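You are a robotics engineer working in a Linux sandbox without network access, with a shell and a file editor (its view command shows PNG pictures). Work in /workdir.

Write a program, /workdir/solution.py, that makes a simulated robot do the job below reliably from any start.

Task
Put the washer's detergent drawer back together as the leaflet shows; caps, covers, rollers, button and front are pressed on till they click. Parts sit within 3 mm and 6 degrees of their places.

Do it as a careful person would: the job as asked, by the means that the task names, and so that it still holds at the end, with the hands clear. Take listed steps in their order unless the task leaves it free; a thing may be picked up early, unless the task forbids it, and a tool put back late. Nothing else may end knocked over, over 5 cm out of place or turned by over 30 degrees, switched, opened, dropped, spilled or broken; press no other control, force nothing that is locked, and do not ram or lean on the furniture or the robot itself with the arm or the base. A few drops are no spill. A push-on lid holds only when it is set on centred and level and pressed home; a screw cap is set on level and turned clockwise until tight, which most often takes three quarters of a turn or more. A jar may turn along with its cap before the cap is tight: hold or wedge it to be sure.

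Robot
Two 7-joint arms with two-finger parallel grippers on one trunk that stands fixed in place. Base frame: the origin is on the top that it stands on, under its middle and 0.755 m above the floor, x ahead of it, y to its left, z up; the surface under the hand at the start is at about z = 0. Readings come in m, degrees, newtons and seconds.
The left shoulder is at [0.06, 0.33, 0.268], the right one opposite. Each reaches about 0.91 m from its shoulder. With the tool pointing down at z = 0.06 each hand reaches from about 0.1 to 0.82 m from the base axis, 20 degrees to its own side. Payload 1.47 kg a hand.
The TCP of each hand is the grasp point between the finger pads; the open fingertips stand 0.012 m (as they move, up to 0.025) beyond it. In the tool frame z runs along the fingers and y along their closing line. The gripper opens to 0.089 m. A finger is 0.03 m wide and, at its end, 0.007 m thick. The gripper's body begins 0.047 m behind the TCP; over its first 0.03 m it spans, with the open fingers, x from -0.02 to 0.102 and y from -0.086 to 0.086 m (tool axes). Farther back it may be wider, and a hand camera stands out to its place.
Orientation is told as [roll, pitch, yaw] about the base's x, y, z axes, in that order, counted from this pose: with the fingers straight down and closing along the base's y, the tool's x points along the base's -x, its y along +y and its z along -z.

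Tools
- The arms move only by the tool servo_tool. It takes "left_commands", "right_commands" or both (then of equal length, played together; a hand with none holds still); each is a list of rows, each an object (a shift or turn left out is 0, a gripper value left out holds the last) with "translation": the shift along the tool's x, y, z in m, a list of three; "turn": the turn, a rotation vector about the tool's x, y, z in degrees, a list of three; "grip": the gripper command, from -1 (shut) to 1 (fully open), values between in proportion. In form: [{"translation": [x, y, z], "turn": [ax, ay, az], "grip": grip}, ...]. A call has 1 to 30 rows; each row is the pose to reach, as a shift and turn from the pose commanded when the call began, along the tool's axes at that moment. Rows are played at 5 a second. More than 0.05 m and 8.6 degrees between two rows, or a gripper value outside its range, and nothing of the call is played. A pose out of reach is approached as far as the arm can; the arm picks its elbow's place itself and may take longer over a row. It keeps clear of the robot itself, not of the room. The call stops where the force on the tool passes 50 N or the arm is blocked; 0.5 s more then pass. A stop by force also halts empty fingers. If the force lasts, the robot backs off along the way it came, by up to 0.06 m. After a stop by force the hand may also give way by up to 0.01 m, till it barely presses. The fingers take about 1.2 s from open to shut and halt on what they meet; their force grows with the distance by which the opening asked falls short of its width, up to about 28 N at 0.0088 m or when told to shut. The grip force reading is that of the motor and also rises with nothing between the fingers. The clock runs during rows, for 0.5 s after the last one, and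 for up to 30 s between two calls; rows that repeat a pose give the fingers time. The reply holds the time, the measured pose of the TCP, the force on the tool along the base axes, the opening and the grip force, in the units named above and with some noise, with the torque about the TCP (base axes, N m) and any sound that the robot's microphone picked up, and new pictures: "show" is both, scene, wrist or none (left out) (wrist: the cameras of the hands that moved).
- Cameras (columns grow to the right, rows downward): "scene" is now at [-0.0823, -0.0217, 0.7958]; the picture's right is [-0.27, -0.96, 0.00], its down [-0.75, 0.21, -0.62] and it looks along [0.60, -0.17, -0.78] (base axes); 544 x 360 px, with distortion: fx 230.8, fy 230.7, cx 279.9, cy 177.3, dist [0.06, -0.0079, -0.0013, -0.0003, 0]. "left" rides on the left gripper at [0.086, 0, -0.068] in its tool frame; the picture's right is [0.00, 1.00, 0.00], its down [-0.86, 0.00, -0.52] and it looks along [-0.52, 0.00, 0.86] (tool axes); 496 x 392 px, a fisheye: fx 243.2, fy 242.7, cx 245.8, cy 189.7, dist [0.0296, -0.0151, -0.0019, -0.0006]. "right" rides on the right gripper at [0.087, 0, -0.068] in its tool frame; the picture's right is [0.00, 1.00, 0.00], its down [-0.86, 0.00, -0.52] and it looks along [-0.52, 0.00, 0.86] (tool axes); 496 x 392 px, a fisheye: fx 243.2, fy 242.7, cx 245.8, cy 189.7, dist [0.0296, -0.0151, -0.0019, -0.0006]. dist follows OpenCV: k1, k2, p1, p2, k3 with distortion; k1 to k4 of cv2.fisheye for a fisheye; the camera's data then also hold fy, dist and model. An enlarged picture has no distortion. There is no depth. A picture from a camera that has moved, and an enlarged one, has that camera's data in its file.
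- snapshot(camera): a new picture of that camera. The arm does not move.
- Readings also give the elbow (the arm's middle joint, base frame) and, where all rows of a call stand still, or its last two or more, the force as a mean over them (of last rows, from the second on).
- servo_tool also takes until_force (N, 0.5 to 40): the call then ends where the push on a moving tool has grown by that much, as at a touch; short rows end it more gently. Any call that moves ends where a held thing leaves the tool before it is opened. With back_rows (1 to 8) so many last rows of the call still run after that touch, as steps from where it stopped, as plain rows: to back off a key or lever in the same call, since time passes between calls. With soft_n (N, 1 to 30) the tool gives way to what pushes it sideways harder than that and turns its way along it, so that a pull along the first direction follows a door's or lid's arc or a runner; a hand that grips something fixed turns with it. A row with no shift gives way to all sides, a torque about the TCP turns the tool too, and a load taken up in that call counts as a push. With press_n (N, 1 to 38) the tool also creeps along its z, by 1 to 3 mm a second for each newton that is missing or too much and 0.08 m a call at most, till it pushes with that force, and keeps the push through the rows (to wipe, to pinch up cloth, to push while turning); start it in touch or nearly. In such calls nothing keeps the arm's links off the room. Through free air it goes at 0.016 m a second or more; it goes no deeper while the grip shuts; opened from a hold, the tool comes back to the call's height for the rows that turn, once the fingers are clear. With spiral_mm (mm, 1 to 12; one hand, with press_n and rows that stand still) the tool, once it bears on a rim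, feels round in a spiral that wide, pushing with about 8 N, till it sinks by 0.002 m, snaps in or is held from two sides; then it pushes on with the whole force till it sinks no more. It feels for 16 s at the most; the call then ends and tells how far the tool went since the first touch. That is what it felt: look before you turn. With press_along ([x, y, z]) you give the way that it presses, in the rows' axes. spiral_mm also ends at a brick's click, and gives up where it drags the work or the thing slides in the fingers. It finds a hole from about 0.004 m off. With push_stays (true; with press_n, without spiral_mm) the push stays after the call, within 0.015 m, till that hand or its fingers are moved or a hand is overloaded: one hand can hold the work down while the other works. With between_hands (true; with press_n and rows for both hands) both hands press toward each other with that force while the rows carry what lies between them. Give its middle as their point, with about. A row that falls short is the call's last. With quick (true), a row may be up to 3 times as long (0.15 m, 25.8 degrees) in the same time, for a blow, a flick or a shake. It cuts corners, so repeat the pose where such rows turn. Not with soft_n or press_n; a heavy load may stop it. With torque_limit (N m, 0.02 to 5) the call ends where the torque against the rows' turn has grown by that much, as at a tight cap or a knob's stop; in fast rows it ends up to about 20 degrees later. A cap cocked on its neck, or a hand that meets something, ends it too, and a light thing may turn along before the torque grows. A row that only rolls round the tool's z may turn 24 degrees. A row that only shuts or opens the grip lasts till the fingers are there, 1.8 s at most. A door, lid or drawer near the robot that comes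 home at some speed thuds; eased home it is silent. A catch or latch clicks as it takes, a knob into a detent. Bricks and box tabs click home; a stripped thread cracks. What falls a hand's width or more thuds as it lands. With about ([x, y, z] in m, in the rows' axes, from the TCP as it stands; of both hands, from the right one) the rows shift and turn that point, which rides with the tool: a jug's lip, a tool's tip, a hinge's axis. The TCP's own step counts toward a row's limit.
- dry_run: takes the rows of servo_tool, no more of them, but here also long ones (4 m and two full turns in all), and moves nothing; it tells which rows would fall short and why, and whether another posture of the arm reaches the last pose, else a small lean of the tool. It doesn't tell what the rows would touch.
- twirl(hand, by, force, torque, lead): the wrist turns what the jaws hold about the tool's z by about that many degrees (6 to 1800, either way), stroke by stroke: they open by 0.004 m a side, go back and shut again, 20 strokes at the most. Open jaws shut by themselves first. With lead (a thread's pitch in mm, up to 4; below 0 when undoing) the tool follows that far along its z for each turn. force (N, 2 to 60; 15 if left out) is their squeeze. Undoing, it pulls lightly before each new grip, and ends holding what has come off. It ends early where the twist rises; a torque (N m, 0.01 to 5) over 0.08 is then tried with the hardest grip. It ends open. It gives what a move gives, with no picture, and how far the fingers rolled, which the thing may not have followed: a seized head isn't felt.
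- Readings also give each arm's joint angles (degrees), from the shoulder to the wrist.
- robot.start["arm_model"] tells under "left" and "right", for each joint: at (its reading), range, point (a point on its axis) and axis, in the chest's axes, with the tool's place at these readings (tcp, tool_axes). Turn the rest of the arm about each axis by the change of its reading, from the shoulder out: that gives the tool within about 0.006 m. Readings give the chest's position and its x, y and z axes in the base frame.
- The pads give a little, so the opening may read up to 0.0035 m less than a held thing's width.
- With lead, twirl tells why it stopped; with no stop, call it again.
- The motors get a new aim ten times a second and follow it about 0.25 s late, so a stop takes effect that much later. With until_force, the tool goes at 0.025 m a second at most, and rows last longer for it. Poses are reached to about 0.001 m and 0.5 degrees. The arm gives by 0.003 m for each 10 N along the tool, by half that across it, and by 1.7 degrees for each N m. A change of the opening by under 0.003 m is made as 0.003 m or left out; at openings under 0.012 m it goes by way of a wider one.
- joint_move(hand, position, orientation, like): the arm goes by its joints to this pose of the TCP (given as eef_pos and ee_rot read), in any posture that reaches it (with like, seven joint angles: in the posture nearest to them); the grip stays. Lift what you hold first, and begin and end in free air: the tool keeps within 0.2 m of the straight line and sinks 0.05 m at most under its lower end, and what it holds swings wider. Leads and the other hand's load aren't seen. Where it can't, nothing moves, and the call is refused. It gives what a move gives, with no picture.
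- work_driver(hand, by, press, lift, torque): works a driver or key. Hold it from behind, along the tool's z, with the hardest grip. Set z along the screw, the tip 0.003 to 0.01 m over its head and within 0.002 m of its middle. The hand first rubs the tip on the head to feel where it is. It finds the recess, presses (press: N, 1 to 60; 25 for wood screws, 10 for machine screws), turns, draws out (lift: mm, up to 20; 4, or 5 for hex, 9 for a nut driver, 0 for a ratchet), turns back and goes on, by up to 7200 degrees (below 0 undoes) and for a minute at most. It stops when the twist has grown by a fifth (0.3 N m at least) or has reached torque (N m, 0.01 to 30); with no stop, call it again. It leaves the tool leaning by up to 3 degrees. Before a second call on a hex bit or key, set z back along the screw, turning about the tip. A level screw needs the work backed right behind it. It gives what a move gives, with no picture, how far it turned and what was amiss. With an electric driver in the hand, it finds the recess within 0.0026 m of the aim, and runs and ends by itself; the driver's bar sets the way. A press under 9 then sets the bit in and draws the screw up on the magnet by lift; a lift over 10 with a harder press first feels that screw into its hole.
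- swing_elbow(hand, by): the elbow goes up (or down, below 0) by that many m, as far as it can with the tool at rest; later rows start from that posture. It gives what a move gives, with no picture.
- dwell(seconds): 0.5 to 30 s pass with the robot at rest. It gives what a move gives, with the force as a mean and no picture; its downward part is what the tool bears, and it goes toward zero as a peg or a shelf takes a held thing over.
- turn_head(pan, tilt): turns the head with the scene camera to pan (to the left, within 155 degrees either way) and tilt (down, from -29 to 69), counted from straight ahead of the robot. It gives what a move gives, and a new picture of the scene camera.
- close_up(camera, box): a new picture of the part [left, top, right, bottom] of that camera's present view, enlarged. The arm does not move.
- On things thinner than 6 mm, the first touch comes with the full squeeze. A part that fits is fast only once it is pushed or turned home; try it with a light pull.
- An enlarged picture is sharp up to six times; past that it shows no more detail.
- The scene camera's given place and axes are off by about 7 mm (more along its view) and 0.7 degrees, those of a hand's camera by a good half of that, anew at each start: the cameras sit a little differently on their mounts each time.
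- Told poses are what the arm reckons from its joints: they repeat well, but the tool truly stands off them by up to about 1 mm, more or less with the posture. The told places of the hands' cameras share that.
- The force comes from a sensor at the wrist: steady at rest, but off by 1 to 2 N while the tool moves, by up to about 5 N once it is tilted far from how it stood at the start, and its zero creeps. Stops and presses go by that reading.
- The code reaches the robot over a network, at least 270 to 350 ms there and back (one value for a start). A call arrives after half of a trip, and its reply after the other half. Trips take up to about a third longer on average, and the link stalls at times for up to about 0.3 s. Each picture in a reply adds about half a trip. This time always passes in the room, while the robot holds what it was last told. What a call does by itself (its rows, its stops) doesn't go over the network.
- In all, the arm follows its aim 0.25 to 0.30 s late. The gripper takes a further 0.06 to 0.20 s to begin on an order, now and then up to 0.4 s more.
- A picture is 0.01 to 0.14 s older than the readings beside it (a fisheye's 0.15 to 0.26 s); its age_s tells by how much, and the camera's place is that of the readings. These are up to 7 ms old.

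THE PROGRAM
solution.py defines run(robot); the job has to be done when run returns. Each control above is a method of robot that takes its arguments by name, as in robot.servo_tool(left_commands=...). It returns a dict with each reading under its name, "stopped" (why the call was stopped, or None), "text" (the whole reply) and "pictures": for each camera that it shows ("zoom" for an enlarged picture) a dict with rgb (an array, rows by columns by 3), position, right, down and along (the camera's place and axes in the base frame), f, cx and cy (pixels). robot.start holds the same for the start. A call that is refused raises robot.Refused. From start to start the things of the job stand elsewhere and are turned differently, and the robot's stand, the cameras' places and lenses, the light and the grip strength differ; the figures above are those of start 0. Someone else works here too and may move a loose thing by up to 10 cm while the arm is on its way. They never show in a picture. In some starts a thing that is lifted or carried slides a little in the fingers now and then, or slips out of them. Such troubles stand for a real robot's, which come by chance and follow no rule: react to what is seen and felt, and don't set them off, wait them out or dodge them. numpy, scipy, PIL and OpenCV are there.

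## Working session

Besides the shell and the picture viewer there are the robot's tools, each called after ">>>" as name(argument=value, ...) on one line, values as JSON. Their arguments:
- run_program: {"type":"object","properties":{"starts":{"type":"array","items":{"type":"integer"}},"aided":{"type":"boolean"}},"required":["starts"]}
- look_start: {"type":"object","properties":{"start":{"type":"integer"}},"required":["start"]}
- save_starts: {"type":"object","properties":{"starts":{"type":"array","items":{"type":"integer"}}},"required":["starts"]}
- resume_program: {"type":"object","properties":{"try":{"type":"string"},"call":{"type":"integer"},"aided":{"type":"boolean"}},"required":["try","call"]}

Start 0 reads:
time_s: 0.0
left_eef_pos: [0.4255, 0.1814, 0.2672]
left_ee_rot: [0.0, 0.0, -0.1]
left_contact_force: [0.0, 0.0, 0.0]
left_moment: [0.0, 0.0, 0.0]
left_width: 0.0888
left_gripper_force: 0.0
left_joint angles: [38.7, -16.3, -14.9, 126.7, -4.4, 69.2, -154.1]
left_elbow: [0.0421, 0.3618, 0.563]
right_eef_pos: [0.3428, -0.1891, 0.3448]
right_ee_rot: [0.0, 0.0, 0.0]
right_contact_force: [0.0, 0.0, 0.0]
right_moment: [0.0, 0.0, 0.0]
right_width: 0.0888
right_gripper_force: 0.0
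right_joint angles: [62.2, -35.8, -25.0, 126.1, -14.3, 87.2, -137.8]
right_elbow: [0.0169, -0.4579, 0.533]
chest position: [0.0001, -0.0, 0.268]
chest axes: [[1.0, -0.0002, 0.0], [0.0002, 1.0, 0.0], [0.0, 0.0, 1.0]]
head pan, tilt: [-15.6, 51.4]
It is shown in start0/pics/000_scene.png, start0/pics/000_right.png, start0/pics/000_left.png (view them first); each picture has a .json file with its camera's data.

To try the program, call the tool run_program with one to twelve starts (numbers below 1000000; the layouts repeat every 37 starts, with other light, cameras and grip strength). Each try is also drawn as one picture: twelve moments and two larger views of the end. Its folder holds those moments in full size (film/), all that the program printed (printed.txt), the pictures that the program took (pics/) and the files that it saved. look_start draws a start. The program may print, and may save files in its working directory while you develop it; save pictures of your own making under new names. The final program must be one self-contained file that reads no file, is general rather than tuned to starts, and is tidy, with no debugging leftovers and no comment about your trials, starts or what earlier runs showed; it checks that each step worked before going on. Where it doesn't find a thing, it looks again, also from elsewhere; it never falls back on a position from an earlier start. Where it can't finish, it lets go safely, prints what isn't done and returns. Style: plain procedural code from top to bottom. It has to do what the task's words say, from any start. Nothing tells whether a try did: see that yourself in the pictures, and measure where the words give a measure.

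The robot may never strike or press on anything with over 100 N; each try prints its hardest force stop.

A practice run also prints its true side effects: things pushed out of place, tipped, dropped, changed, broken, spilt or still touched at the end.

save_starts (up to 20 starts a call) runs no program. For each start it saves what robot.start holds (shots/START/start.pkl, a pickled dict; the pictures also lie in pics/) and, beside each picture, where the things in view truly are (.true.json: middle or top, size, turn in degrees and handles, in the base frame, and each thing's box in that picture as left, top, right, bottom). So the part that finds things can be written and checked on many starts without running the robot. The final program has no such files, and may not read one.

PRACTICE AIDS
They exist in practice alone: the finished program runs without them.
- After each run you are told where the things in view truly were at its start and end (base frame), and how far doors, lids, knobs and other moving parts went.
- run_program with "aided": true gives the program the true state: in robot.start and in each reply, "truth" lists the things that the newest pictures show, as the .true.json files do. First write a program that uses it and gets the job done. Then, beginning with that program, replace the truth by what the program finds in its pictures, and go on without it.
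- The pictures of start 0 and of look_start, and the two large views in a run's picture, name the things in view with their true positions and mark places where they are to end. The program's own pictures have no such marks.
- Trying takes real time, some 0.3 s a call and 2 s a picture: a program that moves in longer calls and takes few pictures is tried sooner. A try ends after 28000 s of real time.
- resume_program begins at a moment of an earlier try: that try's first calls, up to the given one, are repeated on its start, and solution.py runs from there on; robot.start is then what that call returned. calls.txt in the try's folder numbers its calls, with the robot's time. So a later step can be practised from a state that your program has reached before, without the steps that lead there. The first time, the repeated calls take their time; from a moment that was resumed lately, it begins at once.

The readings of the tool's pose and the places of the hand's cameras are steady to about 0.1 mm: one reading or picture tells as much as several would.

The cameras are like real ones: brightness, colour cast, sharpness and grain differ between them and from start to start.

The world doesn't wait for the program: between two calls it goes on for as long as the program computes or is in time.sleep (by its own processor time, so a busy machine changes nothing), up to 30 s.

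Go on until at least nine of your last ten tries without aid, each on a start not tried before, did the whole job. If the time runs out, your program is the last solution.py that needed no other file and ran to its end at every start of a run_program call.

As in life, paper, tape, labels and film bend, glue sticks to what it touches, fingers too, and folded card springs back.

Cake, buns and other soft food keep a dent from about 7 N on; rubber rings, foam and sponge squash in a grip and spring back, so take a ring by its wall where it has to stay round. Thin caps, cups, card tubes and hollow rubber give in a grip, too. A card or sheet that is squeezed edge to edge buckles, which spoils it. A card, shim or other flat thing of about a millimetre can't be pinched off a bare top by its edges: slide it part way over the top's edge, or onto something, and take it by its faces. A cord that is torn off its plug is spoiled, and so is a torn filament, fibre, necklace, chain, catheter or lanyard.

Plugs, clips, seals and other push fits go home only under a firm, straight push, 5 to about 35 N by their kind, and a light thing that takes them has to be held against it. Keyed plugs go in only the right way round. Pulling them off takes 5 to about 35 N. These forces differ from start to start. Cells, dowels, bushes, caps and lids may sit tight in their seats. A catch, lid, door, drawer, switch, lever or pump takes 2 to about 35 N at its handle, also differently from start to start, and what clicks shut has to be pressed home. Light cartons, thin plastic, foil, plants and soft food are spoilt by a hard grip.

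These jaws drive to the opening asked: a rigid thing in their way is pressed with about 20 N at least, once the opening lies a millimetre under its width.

```bash
cd /workdir; ls -laR . | head -50; cat start0/pics/*.json; nproc; free -g; python3 -c "import cv2, scipy, numpy; print(cv2.__version__, scipy.__version__, numpy.__version__)"
```

```text
.:
total 16
drwxr-xr-x  4 agent agent 4096 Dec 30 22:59 .
drwxr-xr-x 22 root  root  4096 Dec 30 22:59 ..
drwxr-xr-x  2 agent agent 4096 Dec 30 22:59 pics
drwxr-xr-x  3 agent agent 4096 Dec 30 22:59 start0

./pics:
total 8
drwxr-xr-x 2 agent agent 4096 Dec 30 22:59 .
drwxr-xr-x 4 agent agent 4096 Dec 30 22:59 ..

./start0:
total 12
drwxr-xr-x 3 agent agent 4096 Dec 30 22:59 .
drwxr-xr-x 4 agent agent 4096 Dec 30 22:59 ..
drwxr-xr-x 2 agent agent 4096 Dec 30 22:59 pics

./start0/pics:
total 900
drwxr-xr-x 2 agent agent   4096 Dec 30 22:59 .
drwxr-xr-x 3 agent agent   4096 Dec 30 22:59 ..
-rw-r--r-- 1 agent agent    274 Jan  1  1970 000_left.json
-rw-r--r-- 1 agent agent 286544 Jan  1  1970 000_left.png
-rw-r--r-- 1 agent agent    274 Jan  1  1970 000_right.json
-rw-r--r-- 1 agent agent 297127 Jan  1  1970 000_right.png
-rw-r--r-- 1 agent agent    279 Jan  1  1970 000_scene.json
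-rw-r--r-- 1 agent agent 314040 Jan  1  1970 000_scene.png
{"position": [0.3391, 0.1817, 0.3355], "right": [0.0021, 1.0, 0.0009], "down": [0.8563, -0.0022, 0.5164], "along": [0.5164, -0.0003, -0.8563], "f": 243.2, "cx": 245.8, "cy": 189.7, "fy": 242.7, "dist": [0.0296, -0.0151, -0.0019, -0.0006], "model": "fisheye", "age_s": 0.224}{"position": [0.2571, -0.1896, 0.4123], "right": [0.001, 1.0, 0.0006], "down": [0.8564, -0.0011, 0.5163], "along": [0.5163, -0.0001, -0.8564], "f": 243.2, "cx": 245.8, "cy": 189.7, "fy": 242.7, "dist": [0.0296, -0.0151, -0.0019, -0.0006], "model": "fisheye", "age_s": 0.203}{"position": [-0.0823, -0.0217, 0.7958], "right": [-0.2697, -0.9629, 0.0], "down": [-0.7529, 0.2109, -0.6235], "along": [0.6004, -0.1682, -0.7818], "f": 230.8, "cx": 279.9, "cy": 177.3, "fy": 230.7, "dist": [0.06, -0.0079, -0.0013, -0.0003, 0], "model": "radial", "age_s": 0.045}2
               total        used        free      shared  buff/cache   available
Mem:               3           0           3           0           0           3
Swap:              0           0           0
4.12.0 1.16.1 2.3.5
```

View /workdir/start0/pics/000_scene.png

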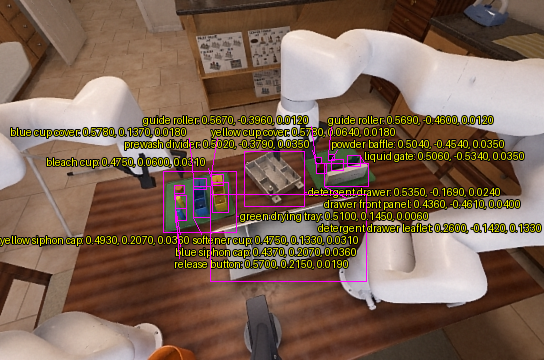

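View /workdir/start0/pics/000_right.png

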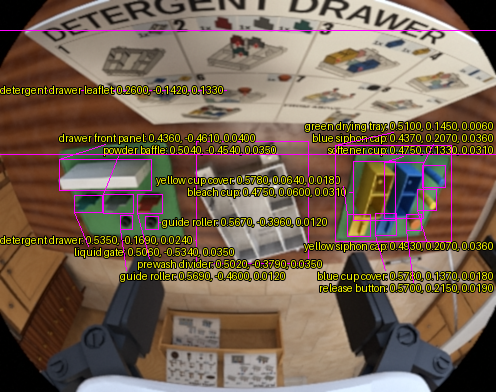

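View /workdir/start0/pics/000_left.png

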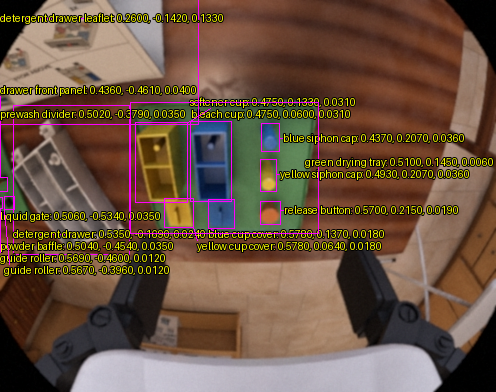

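>>> save_starts(starts=[0,1,2,3,4,5,6,7,8,9,10,11,12,13,14,15,16,17,18,19])

```text
shots/0: start.pkl, pics/000_scene.true.json, pics/000_right.true.json, pics/000_left.true.json
shots/1: start.pkl, pics/000_scene.true.json, pics/000_right.true.json, pics/000_left.true.json
shots/2: start.pkl, pics/000_scene.true.json, pics/000_right.true.json, pics/000_left.true.json
shots/3: start.pkl, pics/000_scene.true.json, pics/000_right.true.json, pics/000_left.true.json
shots/4: start.pkl, pics/000_scene.true.json, pics/000_right.true.json, pics/000_left.true.json
shots/5: start.pkl, pics/000_scene.true.json, pics/000_right.true.json, pics/000_left.true.json
shots/6: start.pkl, pics/000_scene.true.json, pics/000_right.true.json, pics/000_left.true.json
shots/7: start.pkl, pics/000_scene.true.json, pics/000_right.true.json, pics/000_left.true.json
shots/8: start.pkl, pics/000_scene.true.json, pics/000_right.true.json, pics/000_left.true.json
shots/9: start.pkl, pics/000_scene.true.json, pics/000_right.true.json, pics/000_left.true.json
shots/10: start.pkl, pics/000_scene.true.json, pics/000_right.true.json, pics/000_left.true.json
shots/11: start.pkl, pics/000_scene.true.json, pics/000_right.true.json, pics/000_left.true.json
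shots/12: start.pkl, pics/000_scene.true.json, pics/000_right.true.json, pics/000_left.true.json
shots/13: start.pkl, pics/000_scene.true.json, pics/000_right.true.json, pics/000_left.true.json
shots/14: start.pkl, pics/000_scene.true.json, pics/000_right.true.json, pics/000_left.true.json
shots/15: start.pkl, pics/000_scene.true.json, pics/000_right.true.json, pics/000_left.true.json
shots/16: start.pkl, pics/000_scene.true.json, pics/000_right.true.json, pics/000_left.true.json
shots/17: start.pkl, pics/000_scene.true.json, pics/000_right.true.json, pics/000_left.true.json
shots/18: start.pkl, pics/000_scene.true.json, pics/000_right.true.json, pics/000_left.true.json
shots/19: start.pkl, pics/000_scene.true.json, pics/000_right.true.json, pics/000_left.true.json
```

```bash
cd /workdir; ls shots/0 shots/0/pics; cat shots/0/pics/000_scene.true.json; echo; python3 -c "
import pickle
d=pickle.load(open('shots/0/start.pkl','rb'))
for k,v in d.items():
    if k=='pictures':
        for c,p in v.items(): print(c,{a:(b if a!='rgb' else b.shape) for a,b in p.items()})
    else: print(k,repr(v))
"
```

```text
shots/0:
pics
start.pkl

shots/0/pics:
000_left.json
000_left.png
000_left.true.json
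000_right.json
000_right.png
000_right.true.json
000_scene.json
000_scene.png
000_scene.true.json
{"time_s": 0.0, "things": [{"name": "detergent drawer", "centre": [0.535, -0.169, 0.024], "size": [0.156, 0.252, 0.047], "yaw": 110.0, "tilt": 0, "foot_top_z": [0.0, 0.047], "box": [244, 151, 304, 206]}, {"name": "liquid gate", "centre": [0.506, -0.534, 0.035], "size": [0.054, 0.003, 0.06], "yaw": 91.0, "tilt": 0, "foot_top_z": [0.005, 0.065], "box": [347, 155, 360, 166]}, {"name": "powder baffle", "centre": [0.504, -0.454, 0.035], "size": [0.054, 0.003, 0.06], "yaw": 91.0, "tilt": 0, "foot_top_z": [0.005, 0.065], "box": [331, 159, 343, 170]}, {"name": "prewash divider", "centre": [0.502, -0.379, 0.035], "size": [0.042, 0.003, 0.06], "yaw": 91.0, "tilt": 0, "foot_top_z": [0.005, 0.065], "box": [316, 163, 326, 173]}, {"name": "bleach cup", "centre": [0.475, 0.06, 0.031], "size": [0.043, 0.1, 0.052], "yaw": 90.0, "tilt": 0, "foot_top_z": [0.005, 0.057], "box": [212, 182, 228, 212]}, {"name": "softener cup", "centre": [0.475, 0.133, 0.031], "size": [0.043, 0.1, 0.052], "yaw": 90.0, "tilt": 0, "foot_top_z": [0.005, 0.057], "box": [193, 186, 210, 217]}, {"name": "yellow siphon cap", "centre": [0.493, 0.207, 0.036], "size": [0.018, 0.018, 0.062], "yaw": 90.0, "tilt": 0, "foot_top_z": [0.005, 0.067], "box": [175, 195, 186, 208]}, {"name": "yellow cup cover", "centre": [0.578, 0.064, 0.018], "size": [0.043, 0.056, 0.026], "yaw": 90.0, "tilt": 0, "foot_top_z": [0.005, 0.031], "box": [211, 174, 223, 185]}, {"name": "guide roller", "centre": [0.569, -0.46, 0.012], "size": [0.024, 0.024, 0.014], "yaw": 91.0, "tilt": 0, "foot_top_z": [0.005, 0.019], "box": [328, 154, 334, 160]}, {"name": "blue siphon cap", "centre": [0.437, 0.207, 0.036], "size": [0.018, 0.018, 0.062], "yaw": 90.0, "tilt":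 0, "foot_top_z": [0.005, 0.067], "box": [175, 208, 186, 220]}, {"name": "blue cup cover", "centre": [0.578, 0.137, 0.018], "size": [0.043, 0.056, 0.026], "yaw": 90.0, "tilt": 0, "foot_top_z": [0.005, 0.031], "box": [193, 178, 206, 189]}, {"name": "guide roller", "centre": [0.567, -0.396, 0.012], "size": [0.024, 0.024, 0.014], "yaw": 91.0, "tilt": 0, "foot_top_z": [0.005, 0.019], "box": [315, 157, 321, 163]}, {"name": "release button", "centre": [0.57, 0.215, 0.019], "size": [0.03, 0.029, 0.028], "yaw": 90.0, "tilt": 0, "foot_top_z": [0.005, 0.033], "box": [174, 185, 184, 193]}, {"name": "drawer front panel", "centre": [0.436, -0.461, 0.04], "size": [0.176, 0.022, 0.07], "yaw": 91.0, "tilt": 0, "foot_top_z": [0.005, 0.075], "box": [324, 163, 368, 186]}, {"name": "detergent drawer leaflet", "centre": [0.26, -0.142, 0.133], "size": [0.42, 0.193, 0.265], "yaw": 90.0, "tilt": 0, "foot_top_z": [0.0, 0.265], "box": [210, 194, 366, 281]}, {"name": "green drying tray", "centre": [0.51, 0.145, 0.006], "size": [0.26, 0.23, 0.011], "yaw": 90.0, "tilt": 0, "foot_top_z": [0.0, 0.011], "box": [163, 171, 236, 232]}]}
stopped None
text 'time_s: 0.0\nleft_eef_pos: [0.4255, 0.1814, 0.2672]\nleft_ee_rot: [0.0, 0.0, -0.1]\nleft_contact_force: [0.0, 0.0, 0.0]\nleft_moment: [0.0, 0.0, 0.0]\nleft_width: 0.0888\nleft_gripper_force: 0.0\nleft_joint angles: [38.7, -16.3, -14.9, 126.7, -4.4, 69.2, -154.1]\nleft_elbow: [0.0421, 0.3618, 0.563]\nright_eef_pos: [0.3428, -0.1891, 0.3448]\nright_ee_rot: [0.0, 0.0, 0.0]\nright_contact_force: [0.0, 0.0, 0.0]\nright_moment: [0.0, 0.0, 0.0]\nright_width: 0.0888\nright_gripper_force: 0.0\nright_joint angles: [62.2, -35.8, -25.0, 126.1, -14.3, 87.2, -137.8]\nright_elbow: [0.0169, -0.4579, 0.533]\nchest position: [0.0001, -0.0, 0.268]\nchest axes: [[1.0, -0.0002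, 0.0], [0.0002, 1.0, 0.0], [0.0, 0.0, 1.0]]\nhead pan, tilt: [-15.6, 51.4]'
time_s 0.0
left_eef_pos [0.4255, 0.1814, 0.2672]
left_ee_rot [0.0, 0.0, -0.1]
left_contact_force [0.0, 0.0, 0.0]
left_moment [0.0, 0.0, 0.0]
left_width 0.0888
left_gripper_force 0.0
left_joint angles [38.7, -16.3, -14.9, 126.7, -4.4, 69.2, -154.1]
left_elbow [0.0421, 0.3618, 0.563]
right_eef_pos [0.3428, -0.1891, 0.3448]
right_ee_rot [0.0, 0.0, 0.0]
right_contact_force [0.0, 0.0, 0.0]
right_moment [0.0, 0.0, 0.0]
right_width 0.0888
right_gripper_force 0.0
right_joint angles [62.2, -35.8, -25.0, 126.1, -14.3, 87.2, -137.8]
right_elbow [0.0169, -0.4579, 0.533]
chest position [0.0001, -0.0, 0.268]
chest axes [[1.0, -0.0002, 0.0], [0.0002, 1.0, 0.0], [0.0, 0.0, 1.0]]
head pan, tilt [-15.6, 51.4]
scene {'position': array([-0.0823, -0.0217,  0.7958]), 'right': array([-0.2697, -0.9629,  0.    ]), 'down': array([-0.7529,  0.2109, -0.6235]), 'along': array([ 0.6004, -0.1682, -0.7818]), 'f': 230.8, 'cx': 279.9, 'cy': 177.3, 'fy': 230.7, 'dist': array([ 0.06  , -0.0079, -0.0013, -0.0003,  0.    ]), 'model': 'radial', 'age_s': 0.045, 'rgb': (360, 544, 3)}
right {'position': array([ 0.2571, -0.1896,  0.4123]), 'right': array([1.e-03, 1.e+00, 6.e-04]), 'down': array([ 0.8564, -0.0011,  0.5163]), 'along': array([ 5.163e-01, -1.000e-04, -8.564e-01]), 'f': 243.2, 'cx': 245.8, 'cy': 189.7, 'fy': 242.7, 'dist': array([ 0.0296, -0.0151, -0.0019, -0.0006]), 'model': 'fisheye', 'age_s': 0.203, 'rgb': (392, 496, 3)}
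left {'position': array([0.3391, 0.1817, 0.3355]), 'right': array([2.1e-03, 1.0e+00, 9.0e-04]), 'down': array([ 0.8563, -0.0022,  0.5164]), 'along': array([ 5.164e-01, -3.000e-04, -8.563e-01]), 'f': 243.2, 'cx': 245.8, 'cy': 189.7, 'fy': 242.7, 'dist': array([ 0.0296, -0.0151, -0.0019, -0.0006]), 'model': 'fisheye', 'age_s': 0.224, 'rgb': (392, 496, 3)}
arm_model {'left': {'at': [38.68, -16.32, -14.86, 126.67, -4.44, 69.23, -154.08], 'range': [[-175.0, 175.0], [-116.0, 118.0], [-175.0, 175.0], [-3.0, 181.0], [-175.0, 175.0], [-95.0, 178.0], [-175.0, 175.0]], 'point': [[0.06, 0.33, 0.0], [0.06, 0.33, 0.0], [-0.0043, 0.3815, 0.2812], [0.0421, 0.3615, 0.2955], [0.3573, 0.2147, 0.2461], [0.3573, 0.2147, 0.2461], [0.4256, 0.1814, 0.149]], 'axis': [[0.0, 0.0, -1.0], [0.625, 0.7806, 0.0], [0.2194, -0.1757, -0.9597], [0.412, 0.9083, -0.0721], [-0.8404, 0.4094, 0.3552], [0.438, 0.899, 0.0002], [0.0004, -0.0005, 1.0]], 'slides': [False, False, False, False, False, False, False], 'tcp': [0.4255, 0.1815, -0.0008], 'tool_axes': [[-1.0, 0.0011, 0.0004], [0.0011, 1.0, 0.0005], [-0.0004, 0.0005, -1.0]]}, 'right': {'at': [62.17, -35.82, -25.0, 126.11, -14.31, 87.19, -137.82], 'range': [[-175.0, 175.0], [-116.0, 118.0], [-175.0, 175.0], [-3.0, 181.0], [-175.0, 175.0], [-95.0, 178.0], [-175.0, 175.0]], 'point': [[0.06, -0.33, 0.0], [0.06, -0.33, 0.0], [-0.0201, -0.4816, 0.2376], [0.0176, -0.4579, 0.2655], [0.2867, -0.24, 0.3236], [0.2867, -0.24, 0.3236], [0.343, -0.1889, 0.2266]], 'axis': [[0.0, 0.0, 1.0], [-0.8843, 0.4669, 0.0], [-0.2733, -0.5175, 0.8108], [-0.6414, 0.7262, 0.2474], [0.7402, 0.6706, -0.0493], [-0.6713, 0.7411, 0.0005], [-0.0006, 0.0002, -1.0]], 'slides': [False, False, False, False, False, False, False], 'tcp': [0.3429, -0.1889, 0.0768], 'tool_axes': [[-1.0, 0.0002, 0.0006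], [0.0002, 1.0, 0.0002], [-0.0006, 0.0002, -1.0]]}}
```

```bash
cd /workdir; mkdir -p dev; cat > dev/dump.py <<'E'
import json,pickle,glob,sys
for s in map(int,sys.argv[1:]):
    d=pickle.load(open(f'shots/{s}/start.pkl','rb'))
    print('==',s,d['left_eef_pos'],d['left_ee_rot'],d['right_eef_pos'],d['right_ee_rot'],d['head pan, tilt'],d['chest position'])
    seen={}
    for c in ['scene','left','right']:
        for t in json.load(open(f'shots/{s}/pics/000_{c}.true.json'))['things']:
            seen[(t['name'],tuple(t.get('centre',t.get('top',[]))))]=t
    for k,t in sorted(seen.items()): print('   ',t['name'],t.get('centre'),t['size'],t['yaw'],t['tilt'],t['foot_top_z'])
E
python3 dev/dump.py 0 1 2 3 4 5
python3 -c "
import pickle,numpy as np,cv2
rows=[]
for s in range(20):
    d=pickle.load(open(f'shots/{s}/start.pkl','rb'))
    rows.append(cv2.resize(d['pictures']['scene']['rgb'],(544,360)))
im=np.vstack([np.hstack(rows[i*3:i*3+3]) for i in range(4)])
cv2.imwrite('dev/scenes.png',im[...,::-1])
"
```

```text
== 0 [0.4255, 0.1814, 0.2672] [0.0, 0.0, -0.1] [0.3428, -0.1891, 0.3448] [0.0, 0.0, 0.0] [-15.6, 51.4] [0.0001, -0.0, 0.268]
    bleach cup [0.475, 0.06, 0.031] [0.043, 0.1, 0.052] 90.0 0 [0.005, 0.057]
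    blue cup cover [0.578, 0.137, 0.018] [0.043, 0.056, 0.026] 90.0 0 [0.005, 0.031]
    blue siphon cap [0.437, 0.207, 0.036] [0.018, 0.018, 0.062] 90.0 0 [0.005, 0.067]
    detergent drawer [0.535, -0.169, 0.024] [0.156, 0.252, 0.047] 110.0 0 [0.0, 0.047]
    detergent drawer leaflet [0.26, -0.142, 0.133] [0.42, 0.193, 0.265] 90.0 0 [0.0, 0.265]
    drawer front panel [0.436, -0.461, 0.04] [0.176, 0.022, 0.07] 91.0 0 [0.005, 0.075]
    green drying tray [0.51, 0.145, 0.006] [0.26, 0.23, 0.011] 90.0 0 [0.0, 0.011]
    guide roller [0.567, -0.396, 0.012] [0.024, 0.024, 0.014] 91.0 0 [0.005, 0.019]
    guide roller [0.569, -0.46, 0.012] [0.024, 0.024, 0.014] 91.0 0 [0.005, 0.019]
    liquid gate [0.506, -0.534, 0.035] [0.054, 0.003, 0.06] 91.0 0 [0.005, 0.065]
    powder baffle [0.504, -0.454, 0.035] [0.054, 0.003, 0.06] 91.0 0 [0.005, 0.065]
    prewash divider [0.502, -0.379, 0.035] [0.042, 0.003, 0.06] 91.0 0 [0.005, 0.065]
    release button [0.57, 0.215, 0.019] [0.03, 0.029, 0.028] 90.0 0 [0.005, 0.033]
    softener cup [0.475, 0.133, 0.031] [0.043, 0.1, 0.052] 90.0 0 [0.005, 0.057]
    yellow cup cover [0.578, 0.064, 0.018] [0.043, 0.056, 0.026] 90.0 0 [0.005, 0.031]
    yellow siphon cap [0.493, 0.207, 0.036] [0.018, 0.018, 0.062] 90.0 0 [0.005, 0.067]
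== 1 [0.368, 0.1339, 0.3395] [0.0, 0.0, 0.1] [0.3921, -0.2446, 0.3375] [0.0, 0.0, 0.1] [-31.7, 55.9] [-0.0001, 0.0001, 0.2681]
    bleach cup [0.475, 0.01, 0.031] [0.043, 0.1, 0.052] 90.0 0 [0.005, 0.057]
    blue cup cover [0.578, 0.087, 0.018] [0.043, 0.056, 0.026] 90.0 0 [0.005, 0.031]
    blue siphon cap [0.437, 0.157, 0.036] [0.018, 0.018, 0.062] 90.0 0 [0.005, 0.067]
    detergent drawer [0.532, -0.194, 0.024] [0.156, 0.252, 0.047] 100.0 0 [0.0, 0.047]
    detergent drawer leaflet [0.26, -0.2, 0.133] [0.42, 0.193, 0.265] 90.0 0 [0.0, 0.265]
    drawer front panel [0.451, -0.503, 0.04] [0.176, 0.022, 0.07] 92.0 0 [0.005, 0.075]
    green drying tray [0.51, 0.095, 0.006] [0.26, 0.23, 0.011] 90.0 0 [0.0, 0.011]
    guide roller [0.582, -0.437, 0.012] [0.024, 0.024, 0.014] 92.0 0 [0.005, 0.019]
    guide roller [0.584, -0.501, 0.012] [0.024, 0.024, 0.014] 92.0 0 [0.005, 0.019]
    liquid gate [0.522, -0.576, 0.035] [0.054, 0.003, 0.06] 92.0 0 [0.005, 0.065]
    powder baffle [0.519, -0.496, 0.035] [0.054, 0.003, 0.06] 92.0 0 [0.005, 0.065]
    prewash divider [0.516, -0.421, 0.035] [0.042, 0.003, 0.06] 92.0 0 [0.005, 0.065]
    release button [0.57, 0.165, 0.019] [0.03, 0.029, 0.028] 90.0 0 [0.005, 0.033]
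    softener cup [0.475, 0.083, 0.031] [0.043, 0.1, 0.052] 90.0 0 [0.005, 0.057]
    yellow cup cover [0.578, 0.014, 0.018] [0.043, 0.056, 0.026] 90.0 0 [0.005, 0.031]
    yellow siphon cap [0.493, 0.157, 0.036] [0.018, 0.018, 0.062] 90.0 0 [0.005, 0.067]
== 2 [0.3846, 0.0741, 0.2961] [-0.1, -0.1, -0.1] [0.3609, -0.2894, 0.3186] [0.0, 0.0, 0.0] [-15.0, 49.9] [0.0001, 0.0, 0.268]
    bleach cup [0.525, -0.04, 0.031] [0.043, 0.1, 0.052] 90.0 0 [0.005, 0.057]
    blue cup cover [0.628, 0.037, 0.018] [0.043, 0.056, 0.026] 90.0 0 [0.005, 0.031]
    blue siphon cap [0.487, 0.107, 0.036] [0.018, 0.018, 0.062] 90.0 0 [0.005, 0.067]
    detergent drawer [0.561, -0.236, 0.024] [0.156, 0.252, 0.047] 91.0 0 [0.0, 0.047]
    detergent drawer leaflet [0.609, -0.21, 0.099] [0.42, 0.193, 0.265] 98.0 89 [0.0, 0.198]
    drawer front panel [0.507, -0.571, 0.04] [0.176, 0.022, 0.07] 94.0 0 [0.005, 0.075]
    green drying tray [0.56, 0.045, 0.006] [0.26, 0.23, 0.011] 90.0 0 [0.0, 0.011]
    guide roller [0.636, -0.499, 0.012] [0.024, 0.024, 0.014] 94.0 0 [0.005, 0.019]
    guide roller [0.64, -0.563, 0.012] [0.024, 0.024, 0.014] 94.0 0 [0.005, 0.019]
    liquid gate [0.581, -0.64, 0.035] [0.054, 0.003, 0.06] 94.0 0 [0.005, 0.065]
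    powder baffle [0.575, -0.561, 0.035] [0.054, 0.003, 0.06] 94.0 0 [0.005, 0.065]
    prewash divider [0.57, -0.486, 0.035] [0.042, 0.003, 0.06] 94.0 0 [0.005, 0.065]
    release button [0.62, 0.115, 0.019] [0.03, 0.029, 0.028] 90.0 0 [0.005, 0.033]
    softener cup [0.525, 0.033, 0.031] [0.043, 0.1, 0.052] 90.0 0 [0.005, 0.057]
    yellow cup cover [0.628, -0.036, 0.018] [0.043, 0.056, 0.026] 90.0 0 [0.005, 0.031]
    yellow siphon cap [0.543, 0.107, 0.036] [0.018, 0.018, 0.062] 90.0 0 [0.005, 0.067]
== 3 [0.3743, 0.1148, 0.3525] [0.0, 0.0, 0.0] [0.6653, -0.3296, 0.179] [0.1, 0.0, 0.1] [-3.8, 47.4] [0.0002, -0.0, 0.2681]
    bleach cup [0.525, 0.06, 0.031] [0.043, 0.1, 0.052] 90.0 0 [0.005, 0.057]
    blue cup cover [0.628, 0.137, 0.018] [0.043, 0.056, 0.026] 90.0 0 [0.005, 0.031]
    blue siphon cap [0.487, 0.207, 0.036] [0.018, 0.018, 0.062] 90.0 0 [0.005, 0.067]
    detergent drawer [0.57, -0.137, 0.024] [0.156, 0.252, 0.047] 101.0 0 [0.0, 0.047]
    detergent drawer leaflet [0.423, -0.146, 0.104] [0.42, 0.193, 0.265] 109.0 107 [-0.039, 0.246]
    drawer front panel [0.511, -0.457, 0.04] [0.176, 0.022, 0.07] 86.0 0 [0.005, 0.075]
    green drying tray [0.579, -0.461, 0.009] [0.26, 0.23, 0.017] 86.0 0 [0.0, 0.017]
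    guide roller [0.644, -0.468, 0.012] [0.024, 0.024, 0.014] 86.0 0 [0.005, 0.019]
    guide roller [0.648, -0.404, 0.012] [0.024, 0.024, 0.014] 86.0 0 [0.005, 0.019]
    liquid gate [0.574, -0.536, 0.035] [0.054, 0.003, 0.06] 86.0 0 [0.005, 0.065]
    powder baffle [0.579, -0.456, 0.035] [0.054, 0.003, 0.06] 86.0 0 [0.005, 0.065]
    prewash divider [0.585, -0.381, 0.035] [0.042, 0.003, 0.06] 86.0 0 [0.005, 0.065]
    release button [0.62, 0.215, 0.019] [0.03, 0.029, 0.028] 90.0 0 [0.005, 0.033]
    softener cup [0.525, 0.133, 0.031] [0.043, 0.1, 0.052] 90.0 0 [0.005, 0.057]
    yellow cup cover [0.628, 0.064, 0.018] [0.043, 0.056, 0.026] 90.0 0 [0.005, 0.031]
    yellow siphon cap [0.543, 0.207, 0.036] [0.018, 0.018, 0.062] 90.0 0 [0.005, 0.067]
== 4 [0.4499, 0.1086, 0.2467] [0.0, 0.0, 0.0] [0.4966, -0.3697, 0.2748] [-0.1, 0.0, 0.0] [-20.9, 45.4] [-0.0001, -0.0001, 0.2679]
    bleach cup [0.475, -0.04, 0.031] [0.043, 0.1, 0.052] 90.0 0 [0.005, 0.057]
    blue cup cover [0.578, 0.037, 0.018] [0.043, 0.056, 0.026] 90.0 0 [0.005, 0.031]
    blue siphon cap [0.437, 0.107, 0.036] [0.018, 0.018, 0.062] 90.0 0 [0.005, 0.067]
    detergent drawer [0.509, -0.227, 0.024] [0.156, 0.252, 0.047] 95.0 0 [0.0, 0.047]
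    detergent drawer leaflet [0.26, -0.25, 0.133] [0.42, 0.193, 0.265] 90.0 0 [0.0, 0.265]
    drawer front panel [0.457, -0.556, 0.04] [0.176, 0.022, 0.07] 86.0 0 [0.005, 0.075]
    green drying tray [0.51, 0.045, 0.006] [0.26, 0.23, 0.011] 90.0 0 [0.0, 0.011]
    guide roller [0.59, -0.567, 0.012] [0.024, 0.024, 0.014] 86.0 0 [0.005, 0.019]
    guide roller [0.594, -0.503, 0.012] [0.024, 0.024, 0.014] 86.0 0 [0.005, 0.019]
    liquid gate [0.52, -0.635, 0.035] [0.054, 0.003, 0.06] 86.0 0 [0.005, 0.065]
    powder baffle [0.525, -0.555, 0.035] [0.054, 0.003, 0.06] 86.0 0 [0.005, 0.065]
    prewash divider [0.53, -0.48, 0.035] [0.042, 0.003, 0.06] 86.0 0 [0.005, 0.065]
    release button [0.57, 0.115, 0.019] [0.03, 0.029, 0.028] 90.0 0 [0.005, 0.033]
    softener cup [0.475, 0.033, 0.031] [0.043, 0.1, 0.052] 90.0 0 [0.005, 0.057]
    yellow cup cover [0.578, -0.036, 0.018] [0.043, 0.056, 0.026] 90.0 0 [0.005, 0.031]
    yellow siphon cap [0.493, 0.107, 0.036] [0.018, 0.018, 0.062] 90.0 0 [0.005, 0.067]
== 5 [0.3469, 0.1819, 0.353] [0.0, 0.0, 0.0] [0.3598, -0.1548, 0.3275] [0.0, 0.0, -0.1] [-16.2, 53.2] [0.0001, 0.0001, 0.2681]
    bleach cup [0.475, 0.06, 0.031] [0.043, 0.1, 0.052] 90.0 0 [0.005, 0.057]
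    blue cup cover [0.578, 0.137, 0.018] [0.043, 0.056, 0.026] 90.0 0 [0.005, 0.031]
    blue siphon cap [0.437, 0.207, 0.036] [0.018, 0.018, 0.062] 90.0 0 [0.005, 0.067]
    detergent drawer [0.535, -0.137, 0.024] [0.156, 0.252, 0.047] 85.0 0 [0.0, 0.047]
    detergent drawer leaflet [0.26, -0.15, 0.133] [0.42, 0.193, 0.265] 90.0 0 [0.0, 0.265]
    drawer front panel [0.446, -0.459, 0.04] [0.176, 0.022, 0.07] 90.0 0 [0.005, 0.075]
    green drying tray [0.51, 0.145, 0.006] [0.26, 0.23, 0.011] 90.0 0 [0.0, 0.011]
    guide roller [0.579, -0.461, 0.012] [0.024, 0.024, 0.014] 90.0 0 [0.005, 0.019]
    guide roller [0.579, -0.397, 0.012] [0.024, 0.024, 0.014] 90.0 0 [0.005, 0.019]
    liquid gate [0.513, -0.534, 0.035] [0.054, 0.003, 0.06] 90.0 0 [0.005, 0.065]
    powder baffle [0.514, -0.454, 0.035] [0.054, 0.003, 0.06] 90.0 0 [0.005, 0.065]
    prewash divider [0.514, -0.379, 0.035] [0.042, 0.003, 0.06] 90.0 0 [0.005, 0.065]
    release button [0.57, 0.215, 0.019] [0.03, 0.029, 0.028] 90.0 0 [0.005, 0.033]
    softener cup [0.475, 0.133, 0.031] [0.043, 0.1, 0.052] 90.0 0 [0.005, 0.057]
    yellow cup cover [0.578, 0.064, 0.018] [0.043, 0.056, 0.026] 90.0 0 [0.005, 0.031]
    yellow siphon cap [0.493, 0.207, 0.036] [0.018, 0.018, 0.062] 90.0 0 [0.005, 0.067]
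```

View /workdir/dev/scenes.png

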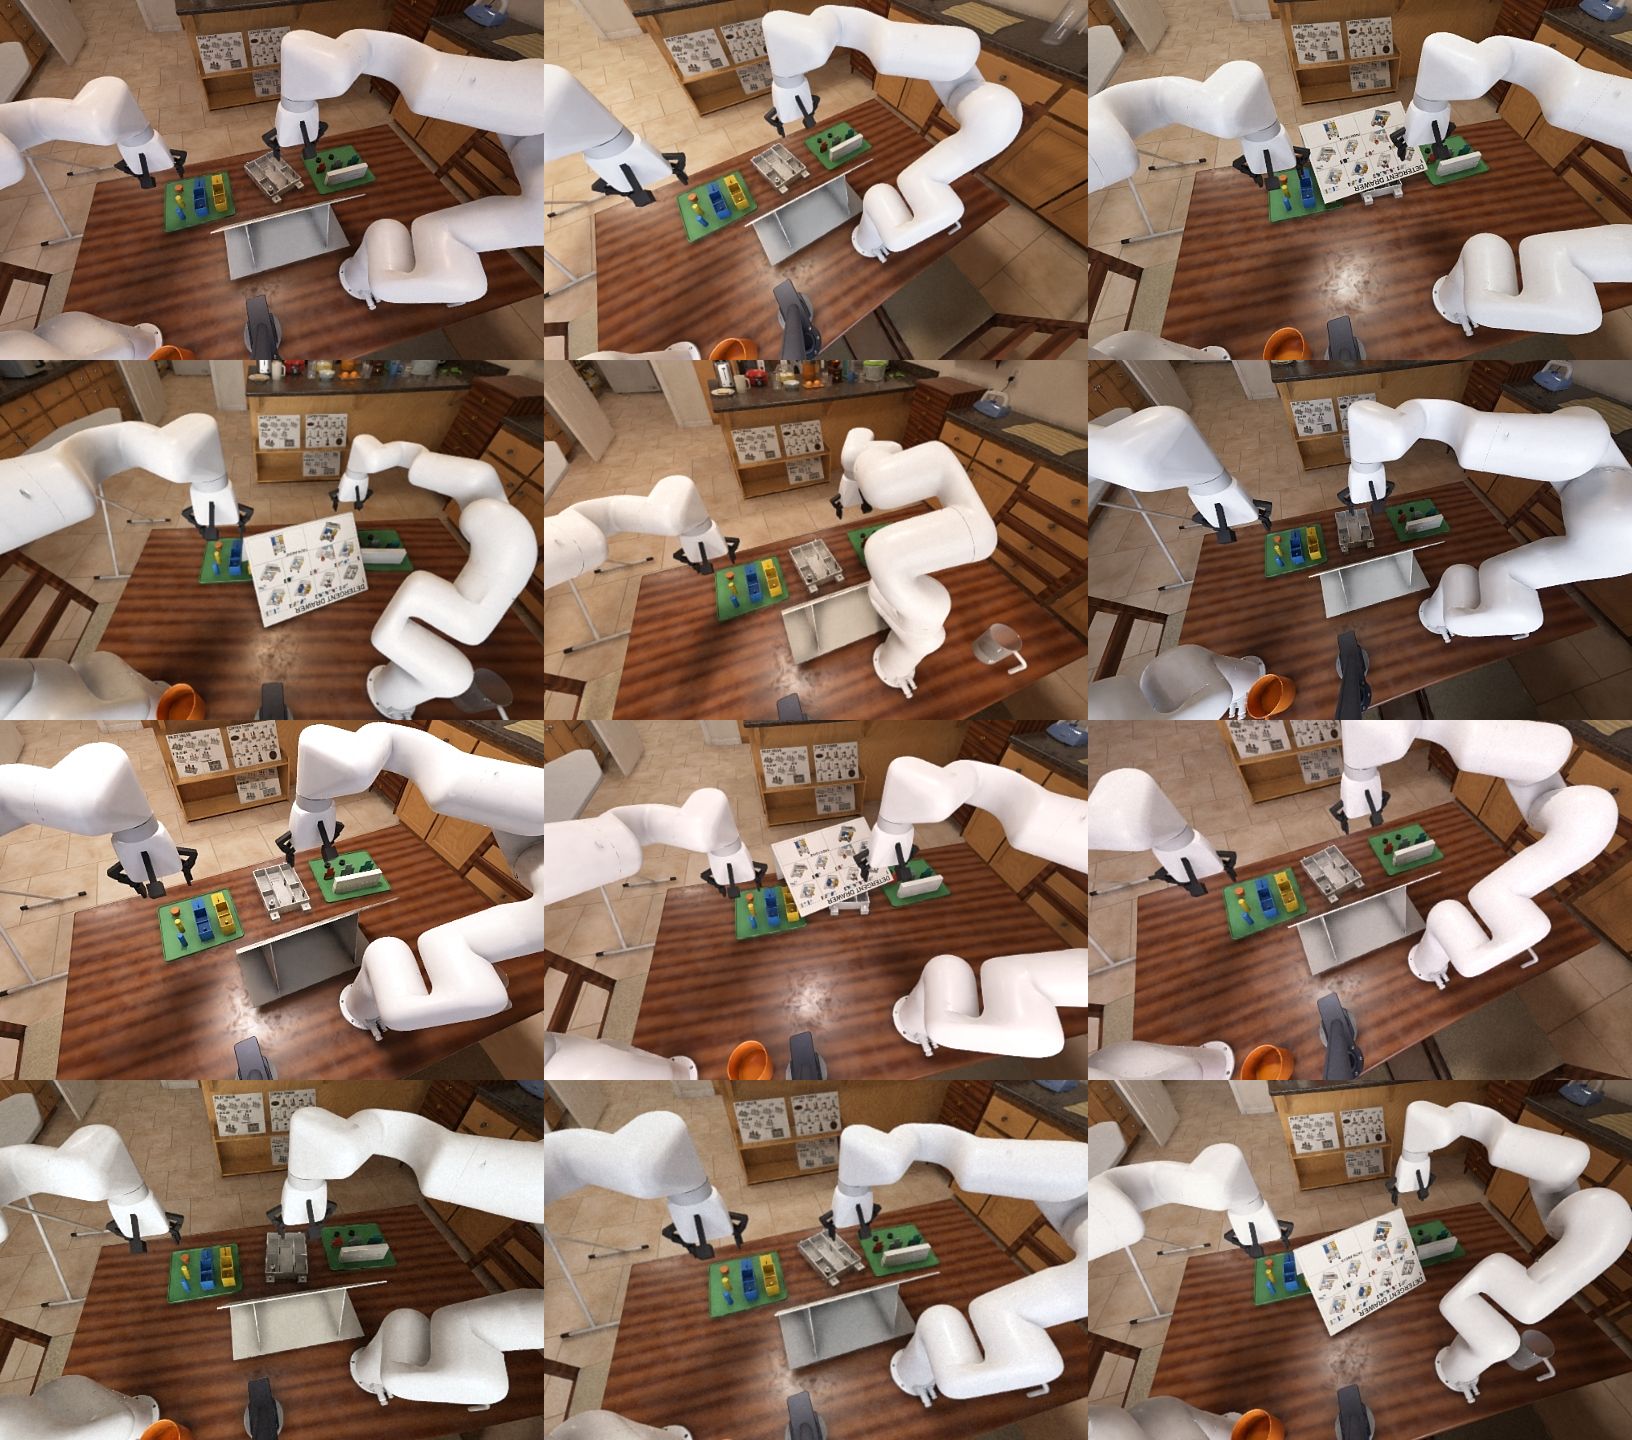

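>>> save_starts(starts=[20,21,22,23,24,25,26,27,28,29,30,31,32,33,34,35,36,39,40,44])

```text
shots/20: start.pkl, pics/000_scene.true.json, pics/000_right.true.json, pics/000_left.true.json
shots/21: start.pkl, pics/000_scene.true.json, pics/000_right.true.json, pics/000_left.true.json
shots/22: start.pkl, pics/000_scene.true.json, pics/000_right.true.json, pics/000_left.true.json
shots/23: start.pkl, pics/000_scene.true.json, pics/000_right.true.json, pics/000_left.true.json
shots/24: start.pkl, pics/000_scene.true.json, pics/000_right.true.json, pics/000_left.true.json
shots/25: start.pkl, pics/000_scene.true.json, pics/000_right.true.json, pics/000_left.true.json
shots/26: start.pkl, pics/000_scene.true.json, pics/000_right.true.json, pics/000_left.true.json
shots/27: start.pkl, pics/000_scene.true.json, pics/000_right.true.json, pics/000_left.true.json
shots/28: start.pkl, pics/000_scene.true.json, pics/000_right.true.json, pics/000_left.true.json
shots/29: start.pkl, pics/000_scene.true.json, pics/000_right.true.json, pics/000_left.true.json
shots/30: start.pkl, pics/000_scene.true.json, pics/000_right.true.json, pics/000_left.true.json
shots/31: start.pkl, pics/000_scene.true.json, pics/000_right.true.json, pics/000_left.true.json
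shots/32: start.pkl, pics/000_scene.true.json, pics/000_right.true.json, pics/000_left.true.json
shots/33: start.pkl, pics/000_scene.true.json, pics/000_right.true.json, pics/000_left.true.json
shots/34: start.pkl, pics/000_scene.true.json, pics/000_right.true.json, pics/000_left.true.json
shots/35: start.pkl, pics/000_scene.true.json, pics/000_right.true.json, pics/000_left.true.json
shots/36: start.pkl, pics/000_scene.true.json, pics/000_right.true.json, pics/000_left.true.json
shots/39: start.pkl, pics/000_scene.true.json, pics/000_right.true.json, pics/000_left.true.json
shots/40: start.pkl, pics/000_scene.true.json, pics/000_right.true.json, pics/000_left.true.json
shots/44: start.pkl, pics/000_scene.true.json, pics/000_right.true.json, pics/000_left.true.json
```

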